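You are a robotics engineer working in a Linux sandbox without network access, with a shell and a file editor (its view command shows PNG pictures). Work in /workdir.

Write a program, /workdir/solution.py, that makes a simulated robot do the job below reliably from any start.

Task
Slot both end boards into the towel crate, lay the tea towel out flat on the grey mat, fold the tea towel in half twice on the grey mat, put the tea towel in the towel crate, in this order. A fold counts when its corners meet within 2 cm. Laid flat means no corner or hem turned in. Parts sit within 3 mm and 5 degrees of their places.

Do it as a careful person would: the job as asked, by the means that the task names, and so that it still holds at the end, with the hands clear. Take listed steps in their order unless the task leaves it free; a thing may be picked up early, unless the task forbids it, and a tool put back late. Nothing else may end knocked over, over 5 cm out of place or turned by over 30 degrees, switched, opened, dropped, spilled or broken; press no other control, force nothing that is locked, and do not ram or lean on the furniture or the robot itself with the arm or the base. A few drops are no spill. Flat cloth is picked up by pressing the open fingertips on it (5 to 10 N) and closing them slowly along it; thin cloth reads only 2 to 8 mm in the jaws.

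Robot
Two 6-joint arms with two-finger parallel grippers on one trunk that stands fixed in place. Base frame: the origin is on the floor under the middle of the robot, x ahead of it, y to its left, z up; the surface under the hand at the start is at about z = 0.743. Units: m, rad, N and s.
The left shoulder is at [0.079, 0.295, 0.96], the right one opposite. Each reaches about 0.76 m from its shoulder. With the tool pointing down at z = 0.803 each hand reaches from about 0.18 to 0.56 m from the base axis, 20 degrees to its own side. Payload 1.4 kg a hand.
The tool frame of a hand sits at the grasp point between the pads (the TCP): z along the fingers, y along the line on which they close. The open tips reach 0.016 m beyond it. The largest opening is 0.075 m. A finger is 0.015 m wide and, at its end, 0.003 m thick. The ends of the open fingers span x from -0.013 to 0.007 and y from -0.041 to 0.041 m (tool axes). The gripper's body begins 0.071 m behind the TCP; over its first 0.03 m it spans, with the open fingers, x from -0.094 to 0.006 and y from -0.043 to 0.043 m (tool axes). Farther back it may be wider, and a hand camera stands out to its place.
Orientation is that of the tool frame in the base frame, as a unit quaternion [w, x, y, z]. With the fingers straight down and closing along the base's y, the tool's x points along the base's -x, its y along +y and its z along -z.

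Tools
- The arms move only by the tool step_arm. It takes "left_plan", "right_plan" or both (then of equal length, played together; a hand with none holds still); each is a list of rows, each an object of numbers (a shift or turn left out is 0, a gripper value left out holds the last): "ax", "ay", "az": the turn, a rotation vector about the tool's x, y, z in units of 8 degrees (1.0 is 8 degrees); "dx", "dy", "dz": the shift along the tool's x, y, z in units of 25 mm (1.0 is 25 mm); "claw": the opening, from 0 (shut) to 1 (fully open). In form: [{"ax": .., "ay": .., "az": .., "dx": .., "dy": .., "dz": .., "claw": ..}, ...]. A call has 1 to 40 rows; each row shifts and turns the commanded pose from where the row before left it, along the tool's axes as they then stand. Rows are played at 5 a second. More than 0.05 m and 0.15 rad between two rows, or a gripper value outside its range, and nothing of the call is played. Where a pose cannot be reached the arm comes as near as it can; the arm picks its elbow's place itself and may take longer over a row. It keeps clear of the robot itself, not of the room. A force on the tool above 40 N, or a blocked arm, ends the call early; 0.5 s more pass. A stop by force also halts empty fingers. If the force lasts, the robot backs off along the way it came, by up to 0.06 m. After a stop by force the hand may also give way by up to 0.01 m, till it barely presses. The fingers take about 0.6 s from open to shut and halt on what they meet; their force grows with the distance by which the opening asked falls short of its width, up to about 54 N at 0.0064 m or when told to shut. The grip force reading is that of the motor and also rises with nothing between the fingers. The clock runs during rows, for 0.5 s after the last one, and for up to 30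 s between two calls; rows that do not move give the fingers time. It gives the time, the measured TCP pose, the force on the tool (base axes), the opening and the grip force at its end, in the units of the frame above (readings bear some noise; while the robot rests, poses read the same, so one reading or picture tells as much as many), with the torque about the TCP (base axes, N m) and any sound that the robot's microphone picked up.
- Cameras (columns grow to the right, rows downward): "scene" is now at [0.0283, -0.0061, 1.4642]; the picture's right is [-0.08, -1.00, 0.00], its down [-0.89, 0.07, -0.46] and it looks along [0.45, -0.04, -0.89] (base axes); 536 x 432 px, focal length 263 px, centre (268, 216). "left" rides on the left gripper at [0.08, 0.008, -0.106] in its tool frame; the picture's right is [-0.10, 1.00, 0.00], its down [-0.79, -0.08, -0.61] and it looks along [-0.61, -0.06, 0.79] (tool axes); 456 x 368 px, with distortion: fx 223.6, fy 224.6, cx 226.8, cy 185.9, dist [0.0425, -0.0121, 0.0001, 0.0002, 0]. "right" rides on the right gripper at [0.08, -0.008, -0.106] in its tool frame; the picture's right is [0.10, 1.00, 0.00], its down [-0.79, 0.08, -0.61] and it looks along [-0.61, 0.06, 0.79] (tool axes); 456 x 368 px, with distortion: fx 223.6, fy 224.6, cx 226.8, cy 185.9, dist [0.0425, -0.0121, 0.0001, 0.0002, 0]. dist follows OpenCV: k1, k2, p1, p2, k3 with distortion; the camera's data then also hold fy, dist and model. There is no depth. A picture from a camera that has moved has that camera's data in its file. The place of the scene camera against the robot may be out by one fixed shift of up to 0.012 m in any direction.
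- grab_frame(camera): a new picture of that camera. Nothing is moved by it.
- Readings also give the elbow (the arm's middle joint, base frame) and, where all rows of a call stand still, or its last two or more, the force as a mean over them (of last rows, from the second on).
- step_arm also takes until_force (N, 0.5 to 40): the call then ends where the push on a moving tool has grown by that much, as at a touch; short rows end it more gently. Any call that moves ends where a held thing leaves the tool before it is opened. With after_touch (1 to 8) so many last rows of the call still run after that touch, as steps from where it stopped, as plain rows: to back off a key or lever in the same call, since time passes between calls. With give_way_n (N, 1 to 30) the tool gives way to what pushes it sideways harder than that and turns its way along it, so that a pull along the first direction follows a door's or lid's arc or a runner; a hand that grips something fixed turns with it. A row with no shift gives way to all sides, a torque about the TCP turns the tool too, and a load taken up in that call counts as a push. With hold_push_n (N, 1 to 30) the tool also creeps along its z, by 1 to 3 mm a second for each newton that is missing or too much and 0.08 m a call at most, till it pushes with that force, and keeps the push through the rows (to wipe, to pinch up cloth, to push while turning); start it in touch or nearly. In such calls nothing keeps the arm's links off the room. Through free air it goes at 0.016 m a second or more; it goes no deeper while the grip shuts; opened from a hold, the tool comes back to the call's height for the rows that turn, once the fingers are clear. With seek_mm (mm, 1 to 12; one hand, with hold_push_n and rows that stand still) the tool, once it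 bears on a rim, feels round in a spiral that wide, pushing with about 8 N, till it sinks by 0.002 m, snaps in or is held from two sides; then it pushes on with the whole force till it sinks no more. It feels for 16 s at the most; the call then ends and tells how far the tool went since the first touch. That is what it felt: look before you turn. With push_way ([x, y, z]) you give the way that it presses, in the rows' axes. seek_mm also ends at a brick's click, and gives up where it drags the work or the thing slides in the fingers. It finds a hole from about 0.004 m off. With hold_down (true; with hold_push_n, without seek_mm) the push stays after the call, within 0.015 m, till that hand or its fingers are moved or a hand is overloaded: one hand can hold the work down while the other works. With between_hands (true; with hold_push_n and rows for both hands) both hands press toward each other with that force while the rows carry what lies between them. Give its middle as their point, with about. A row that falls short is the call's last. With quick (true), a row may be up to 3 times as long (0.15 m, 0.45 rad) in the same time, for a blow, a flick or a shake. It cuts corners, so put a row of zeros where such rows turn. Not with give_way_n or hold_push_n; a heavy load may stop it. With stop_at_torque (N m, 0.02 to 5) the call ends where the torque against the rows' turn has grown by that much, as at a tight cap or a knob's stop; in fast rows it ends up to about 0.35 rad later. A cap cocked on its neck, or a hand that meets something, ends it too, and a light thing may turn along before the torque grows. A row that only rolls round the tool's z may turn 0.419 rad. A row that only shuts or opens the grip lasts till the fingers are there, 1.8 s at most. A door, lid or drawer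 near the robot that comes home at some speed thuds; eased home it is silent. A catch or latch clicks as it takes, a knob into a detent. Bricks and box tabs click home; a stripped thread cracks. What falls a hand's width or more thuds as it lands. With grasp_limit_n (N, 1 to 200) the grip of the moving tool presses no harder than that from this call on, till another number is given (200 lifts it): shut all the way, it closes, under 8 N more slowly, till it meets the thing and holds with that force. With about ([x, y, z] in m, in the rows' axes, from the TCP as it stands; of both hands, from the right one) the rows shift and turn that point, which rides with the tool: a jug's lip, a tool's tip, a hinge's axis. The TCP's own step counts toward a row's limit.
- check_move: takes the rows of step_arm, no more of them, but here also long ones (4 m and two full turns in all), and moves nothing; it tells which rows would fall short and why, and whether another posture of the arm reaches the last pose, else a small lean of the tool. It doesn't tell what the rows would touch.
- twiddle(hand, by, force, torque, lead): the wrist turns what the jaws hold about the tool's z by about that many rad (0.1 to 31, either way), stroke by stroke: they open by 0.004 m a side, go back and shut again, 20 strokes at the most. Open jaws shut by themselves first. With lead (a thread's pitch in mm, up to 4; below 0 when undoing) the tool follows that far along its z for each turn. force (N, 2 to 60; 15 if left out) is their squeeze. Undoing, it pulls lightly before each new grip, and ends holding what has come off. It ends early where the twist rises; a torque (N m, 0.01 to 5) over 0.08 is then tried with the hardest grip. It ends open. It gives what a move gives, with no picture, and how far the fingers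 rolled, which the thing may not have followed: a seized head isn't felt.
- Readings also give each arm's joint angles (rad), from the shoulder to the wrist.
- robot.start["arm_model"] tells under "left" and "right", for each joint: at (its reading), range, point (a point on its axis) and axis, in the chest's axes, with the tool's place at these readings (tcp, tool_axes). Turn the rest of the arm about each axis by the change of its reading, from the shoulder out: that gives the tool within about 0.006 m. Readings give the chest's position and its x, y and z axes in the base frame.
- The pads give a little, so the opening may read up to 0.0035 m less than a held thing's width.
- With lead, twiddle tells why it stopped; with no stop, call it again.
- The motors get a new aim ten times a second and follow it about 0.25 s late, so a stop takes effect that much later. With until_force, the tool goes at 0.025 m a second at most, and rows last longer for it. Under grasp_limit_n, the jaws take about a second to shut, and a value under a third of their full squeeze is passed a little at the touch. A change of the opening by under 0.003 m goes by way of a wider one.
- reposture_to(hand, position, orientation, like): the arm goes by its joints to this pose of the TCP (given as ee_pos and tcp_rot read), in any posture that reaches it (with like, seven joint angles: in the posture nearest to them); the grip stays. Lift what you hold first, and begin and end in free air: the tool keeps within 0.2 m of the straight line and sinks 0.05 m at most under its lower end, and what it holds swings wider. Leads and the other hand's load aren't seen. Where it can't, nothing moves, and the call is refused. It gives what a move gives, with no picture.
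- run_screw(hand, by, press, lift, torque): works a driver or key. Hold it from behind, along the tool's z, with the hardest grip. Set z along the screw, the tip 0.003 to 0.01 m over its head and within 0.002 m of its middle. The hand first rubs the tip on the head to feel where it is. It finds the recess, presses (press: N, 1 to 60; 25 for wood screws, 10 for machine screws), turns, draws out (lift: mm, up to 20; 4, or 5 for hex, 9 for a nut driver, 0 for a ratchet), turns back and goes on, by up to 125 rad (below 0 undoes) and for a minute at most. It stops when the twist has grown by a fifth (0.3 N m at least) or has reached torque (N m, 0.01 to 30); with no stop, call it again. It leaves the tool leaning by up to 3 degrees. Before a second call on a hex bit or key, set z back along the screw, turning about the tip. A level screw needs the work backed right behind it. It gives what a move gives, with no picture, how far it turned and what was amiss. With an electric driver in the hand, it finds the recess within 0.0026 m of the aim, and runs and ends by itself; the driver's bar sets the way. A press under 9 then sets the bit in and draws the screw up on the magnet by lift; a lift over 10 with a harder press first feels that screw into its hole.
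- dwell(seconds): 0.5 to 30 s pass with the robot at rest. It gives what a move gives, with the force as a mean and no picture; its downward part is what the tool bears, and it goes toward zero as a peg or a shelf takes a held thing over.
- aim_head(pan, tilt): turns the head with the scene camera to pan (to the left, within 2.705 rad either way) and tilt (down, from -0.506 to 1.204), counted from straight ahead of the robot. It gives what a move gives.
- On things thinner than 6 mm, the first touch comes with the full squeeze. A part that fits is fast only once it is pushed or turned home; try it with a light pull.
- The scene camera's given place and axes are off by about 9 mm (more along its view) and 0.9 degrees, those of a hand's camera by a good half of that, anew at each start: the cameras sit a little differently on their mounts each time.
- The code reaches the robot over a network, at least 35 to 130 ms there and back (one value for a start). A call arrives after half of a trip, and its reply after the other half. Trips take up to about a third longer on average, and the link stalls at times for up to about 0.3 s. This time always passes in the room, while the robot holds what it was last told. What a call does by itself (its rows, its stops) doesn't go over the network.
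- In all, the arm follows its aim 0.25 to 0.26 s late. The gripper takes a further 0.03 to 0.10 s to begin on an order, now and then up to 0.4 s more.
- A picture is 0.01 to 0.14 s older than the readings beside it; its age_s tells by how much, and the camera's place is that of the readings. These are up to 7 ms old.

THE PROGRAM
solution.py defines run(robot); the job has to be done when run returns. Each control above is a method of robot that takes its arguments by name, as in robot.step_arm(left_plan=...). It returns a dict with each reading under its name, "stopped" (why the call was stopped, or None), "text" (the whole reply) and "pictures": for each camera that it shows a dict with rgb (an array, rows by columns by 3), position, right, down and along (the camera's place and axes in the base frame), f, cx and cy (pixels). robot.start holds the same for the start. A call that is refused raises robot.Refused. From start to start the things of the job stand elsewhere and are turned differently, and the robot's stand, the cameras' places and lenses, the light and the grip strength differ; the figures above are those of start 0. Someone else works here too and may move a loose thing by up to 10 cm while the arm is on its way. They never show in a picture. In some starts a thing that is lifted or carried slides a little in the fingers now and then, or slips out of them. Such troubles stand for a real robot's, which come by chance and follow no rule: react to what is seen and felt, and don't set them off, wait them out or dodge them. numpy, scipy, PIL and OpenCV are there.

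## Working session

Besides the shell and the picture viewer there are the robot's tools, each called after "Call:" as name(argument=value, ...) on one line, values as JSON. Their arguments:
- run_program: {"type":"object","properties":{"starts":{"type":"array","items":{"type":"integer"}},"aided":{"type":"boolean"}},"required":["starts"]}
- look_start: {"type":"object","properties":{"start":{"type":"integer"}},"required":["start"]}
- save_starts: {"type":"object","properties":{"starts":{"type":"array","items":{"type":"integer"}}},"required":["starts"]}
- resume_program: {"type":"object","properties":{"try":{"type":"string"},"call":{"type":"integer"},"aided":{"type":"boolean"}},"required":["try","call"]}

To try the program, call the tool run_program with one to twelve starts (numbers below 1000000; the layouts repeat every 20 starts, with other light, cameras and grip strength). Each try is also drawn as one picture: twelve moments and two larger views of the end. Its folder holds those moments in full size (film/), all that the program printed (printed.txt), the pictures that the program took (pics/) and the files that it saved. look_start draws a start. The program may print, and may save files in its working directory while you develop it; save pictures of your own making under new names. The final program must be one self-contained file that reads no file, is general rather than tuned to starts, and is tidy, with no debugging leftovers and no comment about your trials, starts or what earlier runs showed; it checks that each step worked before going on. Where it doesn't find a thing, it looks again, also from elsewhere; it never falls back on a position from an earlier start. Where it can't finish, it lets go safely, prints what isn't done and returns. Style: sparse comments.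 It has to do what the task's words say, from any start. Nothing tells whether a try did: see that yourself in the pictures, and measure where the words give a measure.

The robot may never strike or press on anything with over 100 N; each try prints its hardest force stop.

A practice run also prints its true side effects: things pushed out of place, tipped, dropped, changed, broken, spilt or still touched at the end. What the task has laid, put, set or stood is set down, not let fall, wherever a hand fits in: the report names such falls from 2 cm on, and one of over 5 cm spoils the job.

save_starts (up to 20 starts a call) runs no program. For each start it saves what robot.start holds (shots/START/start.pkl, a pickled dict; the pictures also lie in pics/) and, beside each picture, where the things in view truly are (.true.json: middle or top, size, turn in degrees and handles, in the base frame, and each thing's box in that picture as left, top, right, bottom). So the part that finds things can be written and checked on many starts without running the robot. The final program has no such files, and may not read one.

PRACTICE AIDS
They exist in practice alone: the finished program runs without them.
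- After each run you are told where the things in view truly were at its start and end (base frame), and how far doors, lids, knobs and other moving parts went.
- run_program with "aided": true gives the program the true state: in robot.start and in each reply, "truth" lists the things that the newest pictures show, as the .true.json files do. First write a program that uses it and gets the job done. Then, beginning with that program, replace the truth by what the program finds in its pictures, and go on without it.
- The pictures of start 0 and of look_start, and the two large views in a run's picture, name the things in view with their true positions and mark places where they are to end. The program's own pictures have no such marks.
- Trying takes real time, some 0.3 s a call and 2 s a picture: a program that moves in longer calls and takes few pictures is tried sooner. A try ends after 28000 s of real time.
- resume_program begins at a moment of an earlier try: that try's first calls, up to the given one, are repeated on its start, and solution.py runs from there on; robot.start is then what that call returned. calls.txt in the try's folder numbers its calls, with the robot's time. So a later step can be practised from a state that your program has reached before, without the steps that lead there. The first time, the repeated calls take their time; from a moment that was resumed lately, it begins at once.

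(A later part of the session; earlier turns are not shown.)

```bash
cd /workdir; ls src; wc -l src/*.py; cat src/d_world.py
```

```text
a_core.py
b_motion.py
c_edges.py
d_world.py
e_boards.py
e_outline.py
f_cloth.py
g_spread.py
h_fold.py
i_job.py
z_dev.py
   264 src/a_core.py
   200 src/b_motion.py
   165 src/c_edges.py
   320 src/d_world.py
   342 src/e_boards.py
   174 src/e_outline.py
   380 src/f_cloth.py
   193 src/g_spread.py
    61 src/h_fold.py
   175 src/i_job.py
    84 src/z_dev.py
  2358 total


# ---------------------------------------------------------------- the things of the job

TABLE_Z, MAT_Z = 0.74, 0.743
MAT = 0.49
TABLE = np.array([1.2, 0.7])
CRATE = np.array([0.358, 0.252, 0.06])
PLANK = 0.008
SLOT_X = 0.165
BOARD = np.array([0.234, 0.008, 0.066])
BOARDS = ("first board", "second board")
REST = np.array([0.14, 0.08, 0.02])
TOWEL = np.array([0.438, 0.308])
BALL = np.array([unit(way) for way in itertools.product((-1, 0, 1), repeat=3)])


def furniture():
    boxes = [Box("table", "table", (0, 0, -0.001), (*TABLE, 0.002)),
             Box("mat", "mat", (0, 0, 0.0015), (MAT, MAT, 0.003)),
             Box("crate", "wood", (0, 0, PLANK / 2), (*CRATE[:2], PLANK)),
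             Box("rest", "wood", (0, 0, REST[2] / 2), REST),
             *(Box(part, "board", (0, 0, 0), BOARD) for part in BOARDS)]
    for side in (-1, 1):
        boxes.append(Box("crate", "wood", (0, side * (CRATE[1] - PLANK) / 2, CRATE[2] / 2), (CRATE[0], PLANK, CRATE[2])))
        for x in (-SLOT_X - 0.0088, -SLOT_X + 0.0088, SLOT_X - 0.0088, SLOT_X + 0.0088):
            centre = (x, side * (CRATE[1] / 2 - 1.5 * PLANK), (CRATE[2] + PLANK) / 2)
            boxes.append(Box("crate", "wood", centre, (0.0075, PLANK, CRATE[2] - PLANK), fine=True))
    return boxes


def finger_ends(width):
    return np.array([[0.007, side * (width / 2 + 0.0015), 0.0135] for side in (-1, 1)])


def hand_outline(width):
    """Points along the outer edges of the fingers, the gripper's body and the camera, in the tool frame."""
    tip, half = (0, 0.003, TIP), np.array([0, width / 2, 0])
    lines = [np.linspace(half + tip + np.array([x, 0, 0]), half + root, 12)
             for x, root in ((0.007, (0, 0.032, -0.056)), (-0.008, (-0.08, 0.012, -0.056)), (0, (-0.04, 0.03, -0.056)))]
    lines += [np.linspace((-0.094, 0, -0.071), (-0.094, 0.045, -0.071), 5), np.linspace((0.1, 0.022, -0.09), (0.115, 0.022, -0.115), 4)]
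    points = np.vstack([*lines, np.linspace((0, 0, TIP), half + tip, 6)])
    return np.vstack([points, points * (1, -1, 1)])


def gripper_mask(view, mount, width):
    """Where the hand's own fingers and body show in its camera."""
    mask = np.zeros(view.rgb.shape[:2], np.uint8)
    shapes = [[(x, y, z) for x, z in ((-0.004, -0.055), (-0.07, -0.055), (-0.02, -0.14)) for y in (-0.07, 0.07)]]
    for side in (-1, 1):
        outline = [(0.006, 0, TIP), (0.006, 0.004, TIP), (-0.013, 0, TIP), (-0.001, 0.019, -0.02), (-0.004, 0.032, -0.056),
                   (-0.004, 0, -0.056), (-0.08, 0, -0.056)]
        shapes.append([(x, side * (width / 2 + y), z) for x, y, z in outline])
    for shape in shapes:
        cv2.fillConvexPoly(mask, cv2.convexHull(np.int32(view.project(np.array(shape), mount).round())), 1)
    return cv2.dilate(mask, np.ones((3, 3)))


def find_fingertips(views, mount, width):
    """Pixels of both fingertips: the fingers are what stays dark in all pictures of a hand's camera."""
    brightest = np.max([view.smooth.max(2) for view in views], axis=0)
    tips = []
    for column, row in np.int32(views[0].project(finger_ends(width), mount)):
        window = brightest[row - 40:row + 60, column - 45:column + 45]
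        finger, ground = np.percentile(window[-20:], 15), np.percentile(window[15:50], 25)
        fine = cv2.resize(window, None, fx=4, fy=4, interpolation=cv2.INTER_LINEAR)
        labels, count = ndimage.label(fine < (finger + ground) / 2)
        if count == 0 or ground < finger + 25:
            return None
        rows, columns = np.nonzero(labels == np.bincount(labels[-80:].ravel(), minlength=2)[1:].argmax() + 1)
        end = rows < rows.min() + 12
        tips.append((np.array([columns[end].mean(), rows.min()]) + 0.5) / 4 - 0.5 + (column - 45, row - 40))
    return np.array(tips)


def largest(mask):
    labels, count = ndimage.label(mask)
    return labels == np.bincount(labels.ravel())[1:].argmax() + 1 if count else np.zeros(mask.shape, bool)


def disc(radius):
    return cv2.getStructuringElement(cv2.MORPH_ELLIPSE, (2 * int(radius) + 1,) * 2)


def morph(mask, operation, radius):
    return cv2.morphologyEx(mask.astype(np.uint8), operation, disc(radius)) > 0


def hull(mask):
    return cv2.fillConvexPoly(np.zeros(mask.shape, np.uint8), cv2.convexHull(cv2.findNonZero(mask.astype(np.uint8))), 1) > 0


def wooden(rgb):
    return (rgb[..., 1] > 1.25 * rgb[..., 2]) & (rgb[..., 0] > 50)


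def reddish(rgb):
    return (rgb[..., 0] > 1.17 * rgb[..., 1] + 5) & (rgb[..., 1] < 1.17 * rgb[..., 2])


class Chart:
    """A picture redrawn as seen from straight above; rows run along x and columns along y."""

    def __init__(self, view, z, centre, size, step):
        self.z, self.step = z, step
        self.origin = np.asarray(centre)[:2] - np.asarray(size) / 2
        cells = np.stack(np.indices(np.int32(np.broadcast_to(size, 2) / step)), -1)
        self.points = self.point(cells)
        self.pixels = view.project(self.points).clip(-9, 9999)
        self.rgb = sample(view.smooth, self.pixels)
        self.seen = sample(view.hidden, self.pixels, cv2.BORDER_CONSTANT, 1) == 0

    def point(self, cells):
        xy = self.origin + self.step * np.asarray(cells, float)
        return np.concatenate([xy, np.full_like(xy[..., :1], self.z)], -1)

    def cell(self, points):
        return (np.asarray(points)[..., :2] - self.origin) / self.step

    def frame(self, mask, area, spread=1.8):
        """The frame of the rectangle round a region of about that area, its x along the longer side."""
        if not 1 / spread < mask.sum() * self.step ** 2 / area < spread:
            return None
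        corners = cv2.boxPoints(cv2.minAreaRect(np.float32(self.points[mask][:, :2])))
        side = max(np.diff(corners[:3], axis=0), key=norm)
        return pose(at(corners.mean(0), TABLE_Z), turn(UP * wrap(heading(side), np.pi)))


class World:
    """Where the things are, and pictures whose cameras have been placed against them."""

    SLIDING = np.array([1, 1, 0, 0, 0, 4.0])

    def __init__(self, body):
        self.body = body
        self.boxes = furniture()
        self.frames = {}
        self.head = np.eye(4)
        self.mount = {}

    def refine(self, view, loose, reaches, sway=np.zeros((6, 6)), fixed=(), mount=np.eye(4)):
        """Fits loose parts (with the spread of each freedom) and the camera (with the root of its covariance)."""
        carrier = view.pose @ inverse(mount)

        def arrange(values):
            frames = dict(self.frames)
            for part, by in zip(loose, values[6:].reshape(-1, 6)):
                by = by * loose[part]
                frames[part] = frames[part] @ pose(by[:3], turn(by[3:]))
            return frames, nudged(carrier, sway @ values[:6]) @ mount

        boxes = [box for box in self.boxes if box.part in self.frames]
        values, doubt, matches = align(view, boxes, arrange, 6 + 6 * len(loose), (*loose, *fixed), reaches)
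        return Fit(*arrange(values), sway @ values[:6], sway @ doubt[:6, :6] @ sway.T, matches)

    def survey(self):
        """Finds the table, the mat and the crate, and sets the scene camera right against them."""
        self.body.park()
        for pan, tilt in ((0.0, 1.1), (-0.2, 1.0), (0.2, 1.0), (0.0, 1.2)):
            self.body.state = self.body.robot.aim_head(pan=pan, tilt=tilt)
            if self.find_furniture(self.body.look("scene")):
                return
        raise Failed("the mat and the crate are not to be seen")

    def find_furniture(self, view):
        rgb = Chart(view, TABLE_Z, (0.55, 0), (0.9, 1.6), 0.004).rgb + 4
        blueness = np.log(rgb[..., 2] / rgb[..., 0])
        blue = largest(morph((blueness > np.percentile(blueness, 90) - 0.14) & (rgb[..., 2] > 100), cv2.MORPH_OPEN, 1))
        if not blue.any():
            return False
        view.smooth *= np.float32(COLOURS["table"] / np.median(rgb[blue] - 4, axis=0))
        chart = Chart(view, TABLE_Z, (0.55, 0), (0.9, 1.6), 0.004)
        table = hull(blue)
        dark = largest(morph(table & (chart.rgb.max(2) < 135) & ~wooden(chart.rgb), cv2.MORPH_OPEN, 2))
        found = {"table": chart.frame(table, TABLE.prod()), "mat": chart.frame(dark, MAT ** 2)}
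        if any(frame is None for frame in found.values()):
            return False
        self.frames.update(found)
        if not self.find_wood(view):
            return False
        loose = dict.fromkeys(("table", "mat", "crate"), 0.03 * self.SLIDING)
        fit = self.refine(view, loose, (14, 7, 3, 2), np.diag([0.008] * 3 + [0.012] * 3))
        self.frames, self.head = fit.frames, inverse(view.told) @ fit.camera
        return min(fit.share("mat"), fit.share("crate")) > 0.4

    def find_wood(self, view):
        """Roughly places the crate and the board rest: the two wooden things on the table."""
        high, low = (Chart(view, TABLE_Z + z, (0.55, 0), (0.9, 1.6), 0.004) for z in (0.035, 0.012))
        on_table = self.within("table", low.points, TABLE / 2 + 0.008)
        crate = high.frame(largest(morph(wooden(high.rgb) & on_table, cv2.MORPH_OPEN, 4)), CRATE[:2].prod())
        if crate is None:
            return False
        self.frames["crate"] = crate
        rest = wooden(low.rgb) & self.within("table", low.points, TABLE / 2 - 0.015) & ~self.within("crate", low.points, CRATE[:2] / 2 + 0.07)
        rest = largest(morph(morph(rest, cv2.MORPH_OPEN, 1), cv2.MORPH_CLOSE, 6))
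        rest = low.frame(rest, 0.7 * REST[:2].prod(), spread=2.5)
        if rest is not None:
            self.frames["rest"] = rest
        return True

    def find_crate(self, view):
        if self.find_wood(view):
            fit = self.refine(view, {"crate": 0.03 * self.SLIDING}, (10, 5, 3, 2))
            self.frames = fit.frames
            if fit.share("crate") > 0.3:
                return
        raise Failed("the crate is not to be seen")

    def crate_stays(self, view):
        view = copy.copy(view)
        view.hidden = view.hidden | morph(reddish(view.smooth), cv2.MORPH_DILATE, 9)
        fit = self.refine(view, {"crate": 0.01 * self.SLIDING}, (5, 3, 2))
        note('crate', fit.count("crate"), fit.share("crate"), gap(fit.frames["crate"], self.frames["crate"])[0])
        return fit.share("crate") > 0.3 and gap(fit.frames["crate"], self.frames["crate"])[0] < 0.008

    @staticmethod
    def cover(view, points):
        if apply(inverse(view.pose), points)[:, 2].min() > 0.01:
            cv2.fillConvexPoly(view.hidden, cv2.convexHull(np.int32(view.project(points).clip(-3000, 3000))), 1)

    def cover_arms(self, view, hands):
        for hand in hands:
            for *centre, radius in self.body.arms[hand].balls(self.body.tool(hand), self.body.width(hand)):
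                self.cover(view, centre + 1.1 * radius * BALL)

    def off_things(self, tool, width):
        """How far a hand stays from the walls of the crate and from the boards."""
        points = apply(tool, hand_outline(width))
        gaps = []
        for box in self.boxes:
            if box.part in self.frames and box.half[2] > 0.005 and not box.fine:
                beyond = np.abs(apply(inverse(self.frames[box.part]), points) - box.centre) - box.half
                gaps.append((np.linalg.norm(np.maximum(beyond, 0), axis=1) + np.minimum(beyond.max(1), 0)).min())
        return min(gaps)

    def within(self, part, points, half):
        return (np.abs(apply(inverse(self.frames[part]), points)[..., :2]) < half).all(-1)

    def balance(self, view):
        """Takes the colour cast out of a picture by the mat and the table in it."""
        pixels = np.stack(np.meshgrid(*(np.arange(2, n, 6) for n in view.rgb.shape[1::-1])), -1).reshape(-1, 2)
        pixels = pixels[view.hidden[pixels[:, 1], pixels[:, 0]] == 0]
        points = view.on_level(pixels, TABLE_Z)
        expected = np.where(self.within("mat", points, MAT / 2)[:, None], COLOURS["mat"], COLOURS["table"])
        gains = np.log(expected / (view.smooth[pixels[:, 1], pixels[:, 0]] + 1))[self.within("table", points, TABLE / 2)]
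        gain = np.zeros(3)
        for radius in (0.4, 0.2, 0.12):
            near = np.abs(gains - gain).max(1, initial=0) < radius
            if near.sum() > 30:
                gain = np.median(gains[near], axis=0)
        view.smooth *= np.float32(np.exp(gain))

    def overview(self):
        view = self.body.look("scene")
        view.pose = view.told @ self.head
        self.cover_arms(view, HANDS)
        self.balance(view)
        return view

    def peek(self, hand):
        return self.place(hand, self.body.look(hand), self.body.told(hand), self.body.width(hand), [OTHER[hand]])

    def place(self, hand, view, told, width, others=()):
        """Finds where a hand's camera was from the furniture it shows, and lets the arm learn from that."""
        drift, mount = self.body.drift[hand], self.mount[hand]
        view.pose = drift.true(told) @ mount
        view.hidden = gripper_mask(view, mount, width)
        self.cover_arms(view, others)
        self.balance(view)
        uncovered = view.hidden
        view.hidden = uncovered | morph(reddish(view.smooth), cv2.MORPH_DILATE, 14)
        fit = self.refine(view, {"crate": 0.002 * self.SLIDING}, (22, 11, 5, 3, 2)[2 * drift.settled:],
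                          np.linalg.cholesky(drift.covariance(told)), ("mat", "table"), mount)
        view.hidden = uncovered
        view.agreement = fit.share()
        if fit.count() > 50 and fit.share() > 0.45:
            drift.learn(told, fit.change, fit.doubt)
            view.pose = fit.camera
        return view

    def calibrate(self):
        """Shows each hand's camera the mat from several postures."""
        body, shots = self.body, {hand: [] for hand in HANDS}
        stances = [(0.33, 0.30, 0.97, -0.2, 0.0), (0.50, 0.27, 0.92, -1.3, 0.2), (0.42, 0.17, 0.92, 0.8, 0.0),
                   (0.36, 0.19, 0.92, -1.6, 0.1), (0.50, 0.17, 0.92, -0.2, 0.3), (0.48, 0.44, 0.92, 0.0, 0.0), (0.36, 0.44, 0.92, 0.2, 0.0)]
        for number, (x, y, z, yaw, lean) in enumerate(stances):
            body.travel({hand: body.in_reach(hand, pose((x, SIDE[hand] * y, z), downward(SIDE[hand] * yaw, lean, -0.6 * SIDE[hand])))
                         for hand in HANDS}, width=OPENING)
            for hand in HANDS:
                shots[hand].append((body.look(hand), body.told(hand), body.width(hand)))
            if number >= 5 and all([self.find_mount(hand, shots[hand]) for hand in HANDS]):
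                break
        for hand in HANDS:
            self.find_drift(hand, shots[hand])

    def find_drift(self, hand, shots):
        """Fits the pictures in turn, from other guesses for the wrist's error till they agree well."""
        body, trials = self.body, []
        for number, wrist in enumerate(itertools.product((0.0, 0.06, -0.06), repeat=2)):
            body.drift[hand] = Drift(body.arms[hand], wrist)
            first = (number + 1) % len(shots)
            trials.append((np.mean([self.place(hand, *shot).agreement for shot in shots[first:] + shots[:first]]), body.drift[hand]))
            if trials[-1][0] > 0.72:
                break
        note('drift', hand, [round(float(t[0]), 2) for t in trials])
        body.drift[hand] = max(trials, key=lambda trial: trial[0])[1]
        body.drift[hand].settled = True

    def find_mount(self, hand, shots):
        view, told, width = shots[0]
        mount = self.mount[hand] = inverse(told) @ view.told
        tips = find_fingertips([shot[0] for shot in shots], mount, width)
        if tips is None:
            return False
        spread = np.repeat([0.005, 0.008], 3)
        fit = optimize.least_squares(
            lambda v: np.r_[(view.project(finger_ends(width), nudged(mount, v * spread)) - tips).ravel() / 0.3, v], np.zeros(6))
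        if fit.cost < 20:
            self.mount[hand] = nudged(mount, fit.x * spread)
        return fit.cost < 20
```

```bash
cd /workdir; cat src/h_fold.py src/i_job.py src/z_dev.py
```

```text
# ---------------------------------------------------------------- folding and stowing

def on_side(sheet, side):
    """The point of the rim in the middle of a side."""
    a, b = (corner.point for corner in side)
    inward = np.cross(UP, unit(b - a))
    return sheet.outline.edge((a + b) / 2, inward * np.sign(inward @ (sheet.centre - a)))


class Folder:
    """Folds the towel lengthwise, turns one end of the strip over onto the other and stows the bundle."""

    def __init__(self, hands):
        self.hands, self.world, self.body = hands, hands.world, hands.body

    def fold(self, sheet):
        """Lifts the open towel by its middle line, so that its halves hang together, and lays it down."""
        hands, way = self.hands, -level(V["slant"])
        marks = sorted((on_side(sheet, side) for side in sheet.sides[1::2]), key=lambda mark: -mark.point[1])
        holds = hands.chosen({hand: [Hold(mark.point + 0.014 * mark.inward - V['shift'] * sheet.axes[1], np.cross(UP, mark.inward), 0.045, mark, even=True)]
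                              for hand, mark in zip(HANDS, marks)})
        hands.pinch(holds)
        hands.rise(HANDS, 0.025)
        middle = self.world.frames["mat"][:3, 3] + way * V['back'] + (0, 0.012, 0)
        goals = conveying(holds, middle, heading(way) - np.pi / 2, hands.tauten(0.005) + 0.006)
        hands.lay(goals, laying(way, (0.28, 0.16), (0.27, 0.145), (0.13, 0.11), (0.03, 0.025), (0.0, 0.018)))
        hands.leave_crease(goals, way)

    def end(self, sheet, side):
        """The middle of the left (1) or right (-1) end of a folded towel."""
        return on_side(sheet, [sheet.corner(np.array([side, far])) for far in (-1, 1)])

    def fold_again(self, strip):
        """Brings one end of the strip onto the other; it is laid a little short, since ploughing draws it on."""
        hands, creep = self.hands, (V['past'], V['aside']) @ strip.axes
        hem, *corners = (at(place.point + creep, MAT_Z) for place in (self.end(strip, 1), *map(strip.corner, PLACES[::-3])))
        hold = hands.chosen({"right": [Scoop(self.end(strip, -1), 0.062, 4.0, V['pre'])]})["right"]
        hands.scoop("right", hold)
        way = hem - strip.axes[0] * Scoop.PLEAT - hold.point
        line = [hold.point + share * way + UP * (0.02 + 0.85 * norm(way) * min(share, 1 - share)) for share in np.linspace(0.125, 1, 15)]
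        hands.carry({"right": line}, {"right": hold.rotation}, 0.09)
        hands.unroll("right", hold.rotation, Corner(hem, -hold.inward, 0), corners, 0.008)

    def stow(self, sheet):
        """Draws the bundle by its crease over the side wall into the crate, so that it never hangs free."""
        hands, crate = self.hands, self.world.frames["crate"]
        hold = Scoop(self.end(sheet, -1), V['depth'], V['pin'])
        hold.sides = (-1,)
        hands.scoop("right", hands.chosen({"right": [hold]})["right"])
        way = crate[:3, 1] * np.sign(crate[:3, 1] @ (crate[:3, 3] - hold.point))
        end = at(crate[:3, 3] + way * 0.078, TABLE_Z + PLANK)
        upright = {"right": downward(heading(way) + np.pi / 2)}
        hands.carry({"right": np.linspace(hands.tip("right"), end - way * 0.33 + UP * 0.03, 5)[1:]}, upright, 0.08)
        if not self.world.crate_stays(self.world.overview()):
            raise Failed("the crate has been moved")
        line = laying(way, (0.33, 0.03), (0.31, 0.04), (0.24, V['high']), (0.05, V['high']), (0.022, 0.06), (0.0, 0.014))
        hands.carry({"right": end + line}, upright, 0.045)
        steps = [(0, 0.012, None), (0.002, 0.012, 0.014), (0.004, 0.014, 0.022), (0.004, 0.03, None), (0, 0.05, None), (0, 0.08, None)]
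        self.body.step({"right": [(tips_at(end + UP * rise - way * back, upright["right"]), width) for back, rise, width in steps]})


# ---------------------------------------------------------------- the job

STEPS = ("slot both end boards into the crate", "lay the towel out flat", "fold it once", "fold it twice", "put it in the crate")


class Laundry:
    """Takes the towel through its steps, and goes back to an earlier one where a look shows that it must."""

    def __init__(self, world, joiner):
        self.world, self.body, self.joiner, self.hands = world, world.body, joiner, Hands(world)
        self.spreader, self.folder = Spreader(self.hands), Folder(self.hands)
        self.done, self.mishaps, self.lenience, self.pattern, self.bottom = 0, 0, 0, None, None

    def look(self):
        self.body.park()
        view, frames = self.world.overview(), dict(self.world.frames)
        if not self.world.crate_stays(view):
            try:
                self.joiner.find()
            except Failed:
                self.world.frames = frames
        return view

    def sheet(self, view, layers):
        return Sheet(self.hands.outline(view, MAT_Z + 0.002 * layers))

    def on_mat(self, sheet, slack):
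        return self.world.within("mat", sheet.outline.rim, MAT / 2 + slack).all()

    def flat(self, sheet):
        """Whether the towel lies across the mat with all its hems and corners out."""
        note('look', '%.2f' % sheet.share, towel_truth(self.world)[1], [round(k.quality, 1) for k in sheet.corners], mm(sheet.lengths.T.ravel()), 'dent', mm(sheet.dent()))
        if sheet.share < 0.995 or sheet.axes[0, 1] < 0.95 or not self.on_mat(sheet, 0.007):
            return False
        self.pattern = Pattern(sheet)
        found = [self.pattern.find(sheet, place, place) for place in PLACES]
        note('flaws', [(mm(norm(sheet.corner(place).point - own)), round(float(score), 2)) for place, (own, score) in zip(PLACES, found)])
        return sheet.dent() < 0.013 and all(norm(sheet.corner(place).point - own) < 0.012 and score > 0.88 for place, (own, score) in zip(PLACES, found))

    def even(self, strip):
        """Whether the halves of a strip cover each other: where the lower falls short, the strip is too broad or a corner blunt."""
        slack = 0.001 * self.lenience
        if not strip.measures(TOWEL * (1, 0.51), 0.012 + 2 * slack):
            return False
        found = [self.pattern.find(strip, place, place) for place in PLACES[:2]]
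        self.bottom = [found[0][0], strip.corner(PLACES[3]).point]
        dev_strip(self, strip, found)
        return all(norm(strip.corner(place).point - top) < 0.009 + slack and strip.breadth(place[0]) < TOWEL[1] / 2 + 0.0115 + slack
                   and score > 0.935 - 0.02 * self.lenience and strip.corner(place).quality > 0.5 - 0.15 * self.lenience
                   for place, (top, score) in zip(PLACES, found))

    def misfit(self, bundle, bottom=None):
        """The widest gap between a bundle's corners, with the place and shift of a stroke that narrows it."""
        if (np.abs(bundle.size - TOWEL / 2) > 0.045).any() or bundle.axes[0, 1] < 0.8:
            return np.inf, None, None
        found = []
        for number, (place, spot) in enumerate(zip(PLACES[::3], np.array([(-1, -1), (-1, 0)]))):
            (top, score), outmost = self.pattern.find(bundle, place, spot, -1), bundle.outmost(place * (1, 0.5))
            below = at(bottom[number], top[2]) if bottom else outmost
            dev_bundle(self, bundle, number, top, score, outmost, below)
            widest = max(norm(a - b) for a, b in itertools.combinations((top, outmost, below), 2)) if score > 0.8 else np.inf
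            found.append((widest, top - 0.04 * place @ bundle.axes, below - top + (below - outmost) / 2))
        return max(found, key=lambda fault: fault[0])

    def in_crate(self, view):
        rim = self.hands.outline(view, TABLE_Z + CRATE[2]).rim
        note('in crate', mm(np.abs(apply(inverse(self.world.frames["crate"]), rim)).max(0, initial=0)[:2] - (SLOT_X, CRATE[1] / 2)))
        return len(rim) > 0 and self.world.within("crate", rim, (SLOT_X + 0.005, CRATE[1] / 2)).all()

    def evened(self, measure, enough):
        """Strokes a bundle's top layer till its corners meet; returns whether they do."""
        for strokes in range(5):
            widest, place, shift = measure()
            if widest < enough + 0.001 * strokes or widest > 0.06 or strokes == 4:
                return widest < 0.018
            self.hands.stroke(HANDS[int(place[1] < 0)], place, shift)

    def evened_on_mat(self):
        return self.evened(lambda: self.misfit(self.sheet(self.look(), 4), self.bottom), 0.015)

    def evened_in_crate(self, centre):
        def measure():
            above = self.hands.look_down("right", centre + (0.03, 0.05, 0))
            return self.misfit(Sheet(Outline(Chart(above, MAT_Z + 0.012, centre, 0.36, 0.001))))

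        return self.evened(measure, 0.008)

    def advance(self):
        """Does the next thing that is due; True once the folded towel lies in the crate."""
        view = self.look()
        dev_state(self, view)
        sheet = self.sheet(view, max(2 * self.done, 1))
        if self.done == 0 and self.flat(sheet):
            dev_flat(self, sheet)
            self.done, self.spreader = 1, Spreader(self.hands)
            self.folder.fold(sheet)
        elif self.done == 0:
            self.spreader.improve(sheet)
        elif self.done < 3 and sheet.measures(TOWEL * (1, 0.5), 0.06):
            self.from_strip(sheet)
        elif self.done == 1:
            self.done = 0
        elif self.on_mat(sheet, 0.03):
            self.from_bundle()
        elif self.done == 3 and self.in_crate(view) and self.evened_in_crate(sheet.centre) and dev_done(self):
            return True
        else:
            self.undo()
        self.mishaps = 0
        return False

    def from_strip(self, strip):
        if self.even(strip):
            self.done = 2
            self.folder.fold_again(strip)
        else:
            note('OPEN STRIP')
            self.done, self.lenience = 0, min(self.lenience + 1, 4)
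            self.spreader.open_strip(strip)

    def from_bundle(self):
        if self.evened_on_mat():
            self.done, self.bottom = 3, None
            self.folder.stow(self.sheet(self.look(), 4))
        else:
            self.undo()

    def undo(self):
        self.done, sheet = 0, self.sheet(self.look(), 4)
        note('UNDO')
        if sheet.measures(TOWEL / 2, 0.05):
            self.spreader.open_up(sheet.outline, self.pattern.find(sheet, PLACES[0], PLACES[2], -1)[0])

    def put_down(self):
        self.mishaps += 1
        if self.mishaps > 2:
            self.done = 0
        self.spreader.put_down()


def persist(worker, rounds):
    """Lets a worker advance till its part is done; after a mishap it puts down what it holds and looks anew."""
    for _ in range(rounds):
        if SPY.time > DEV_STOP: break
        try:
            if worker.advance():
                return True
        except Failed as mishap:
            note('failed', mishap)
            try:
                worker.put_down()
            except Failed as mishap:
                note('failed again', mishap)
                worker.body.jaws(dict.fromkeys(HANDS, OPENING))
    return False


def run(robot):
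    body, done = Body(robot), 0
    world = World(body)
    try:
        world.survey()
        world.calibrate()
        joiner = Joiner(world)
        if persist(joiner, 14):
            note('BOARDS')
            laundry = Laundry(world, joiner)
            done = len(STEPS) if persist(laundry, 80) else 1 + laundry.done
        body.park()
    except Failed as mishap:
        print(f"Stopped: {mishap}")
    print("Done." if done == len(STEPS) else "Not done: " + "; ".join(STEPS[done:]))
    dev_end(world, joiner)

import pickle as _pickle, time as _time, traceback as _tb
class _Spy:
    def __init__(s, robot):
        s.r=robot; s.start=robot.start; s.Refused=robot.Refused; s.log=[('start',{},robot.start)]; s.n=0; s.time=0; s.truth=robot.start.get('truth')
        if 'arm_model' not in s.start: s.start['arm_model']=_ARM_MODEL
    def __getattr__(s, name):
        def call(**kw):
            out=getattr(s.r,name)(**kw); s.n+=1
            s.log.append((name,kw,{k:v for k,v in out.items() if k!='text' or out['stopped'] or 'sound' in out['text'] or len(kw)>2}))
            s.time=out.get('time',s.time)
            if 'truth' in out: s.truth=out['truth']
            return out
        return call
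_run=run
import builtins as _bi
_LINES=[]
def print(*a):
    _LINES.append(' '.join(str(x) for x in a))
def note(*a):
    print(f'[{SPY.n} {SPY.time:.0f}s]',*[np.round(np.asarray(x,float),4).tolist() if isinstance(x,(np.ndarray,float,np.floating)) else x for x in a])
def run(robot):
    global SPY
    SPY=_Spy(robot); t=_time.time(); c=_time.process_time()
    try: _run(SPY)
    except Exception: print('CRASH',_tb.format_exc()[-600:])
    _pickle.dump(SPY.log,open('log.pkl','wb'))
    _pickle.dump(_CAL,open('cals.pkl','wb'))
    open('out.txt','w').write('\n'.join(_LINES)+'\n')
    for l in _LINES:
        if l.startswith(('CRASH','Not done','Done','!')): _bi.print(l)
    _bi.print('wall',round(_time.time()-t),'cpu',round(_time.process_time()-c))
def mm(a): return np.int32(np.round(np.array(a)*1000)).tolist()
def true_frame(w):
    m=w.frames['mat']; h=heading(m[:3,0]); return m@pose([0,0,0],turn(UP*(wrap(h,np.pi/2)-h)))@pose([-.445,.07,-.74])
def towel_truth(w):
    for n,kw,o in SPY.log[::-1]:
        for t in o.get('truth',[]):
            if t['name']=='tea towel': return apply(true_frame(w),t['own_corners']),t['lies_open']
    return np.zeros((4,3)),0
def seed(): return int(abs(SPY.start['pictures']['scene']['rgb'].astype(int).sum()))
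_CAL={}
def _keep(name):
    f=getattr(World,name)
    def g(w,*a,**k):
        v=f(w,*a,**k)
        _CAL[SPY.n]=dict(pose=v.pose,frames=dict(w.frames),head=w.head,mount=dict(w.mount),command=dict(w.body.command),drift={h:(d.values,d.doubt) for h,d in w.body.drift.items()})
        return v
    setattr(World,name,g)
_keep('overview'); _keep('peek')
def restore(w,c):
    A=np.array
    w.frames={k:A(v) for k,v in c['frames'].items()}; w.head=A(c['head']); w.mount={k:A(v) for k,v in c['mount'].items()}
    for h,(v,d) in c['drift'].items(): D=w.body.drift[h]; D.values=A(v); D.doubt=A(d); D.settled=True; w.body.command[h]=A(c['command'][h])
def truth_of(name):
    return [(mm(t.get('centre',t.get('top'))),t.get('yaw'),t.get('tilt')) for t in SPY.truth or [] if t['name']==name]
def nearest_corner(w,p):
    d=np.linalg.norm((towel_truth(w)[0]-p)[:,:2],axis=1); return 'c%d:%d'%(d.argmin(),1000*d.min())
def dev_look(w,t,cam='scene'):
    w.overview() if cam=='scene' else w.peek(cam) if cam else None
    c,o=towel_truth(w); note(t,mm(c),o)

DEV_END=600; DEV_STOP=780; _IDX=[0,1,2,3]
def _T(L): return towel_truth(L.world)[0][_IDX]
def dev_flat(L,sh):
    c,o=towel_truth(L.world); _IDX[:]=[int((c@(p@sh.axes)).argmax()) for p in PLACES]
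    if 'dev_pick' in globals(): dev_pick()
    note('FLAT',o,dict(V))
def dev_state(L,view):
    if not L.done: return
    sh=L.sheet(view,min(2*L.done,6)); lt,rt,rb,lb=c=_T(L); A=sh.axes.T; D=np.linalg.norm((c[:,None]-c)[...,:2],axis=2)
    note('STATE',L.done,'%.2f'%sh.share,mm(sh.lengths.T.ravel()),'lt,rt,rb-lb',mm((c[:3]-lb)@A),'gaps',mm([D[0,3],D[1,2],D.max()]))
def dev_strip(L,sh,found):
    lt,rt,rb,lb=_T(L); A=sh.axes.T
    note('strip',*['true %s seen %s %.2f B %d q %.1f |'%(mm((b-t)@A*p),mm((sh.corner(p).point-q)@A*p),sc,mm(sh.breadth(p[0])),sh.corner(p).quality) for p,t,b,(q,sc) in zip(PLACES,(lt,rt),(lb,rb),found)])
def spread(c): return mm(np.linalg.norm((c[:,None]-c)[...,:2],axis=2).max()),mm(np.linalg.norm(c[:,None]-c,axis=2).max())
def dev_bundle(L,sh,n,top,sc,out,below):
    c=_T(L); A=sh.axes.T
    note('bundle',L.done,n,'top',mm((top-below)@A),'%.2f'%sc,'out',mm((out-below)@A),*(['err',mm((top-c[2])@A),'lt,rt,rb',mm((c[:3]-c[3])@A),'spread',*spread(c)] if n==0 else [mm(sh.size)]))
def dev_done(L):
    note('DONE',*spread(_T(L))); return SPY.time>DEV_END
def dev_end(w,J):
    parts=J.find(); c=towel_truth(w)[0]; D=np.linalg.norm((c[:,None]-c)[...,:2],axis=2)
    print('! END',round(SPY.time),'spread',mm(D.max()),'seated',[bool(any(J.seated(p,s) for p in parts)) for s in J.slots()])
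```

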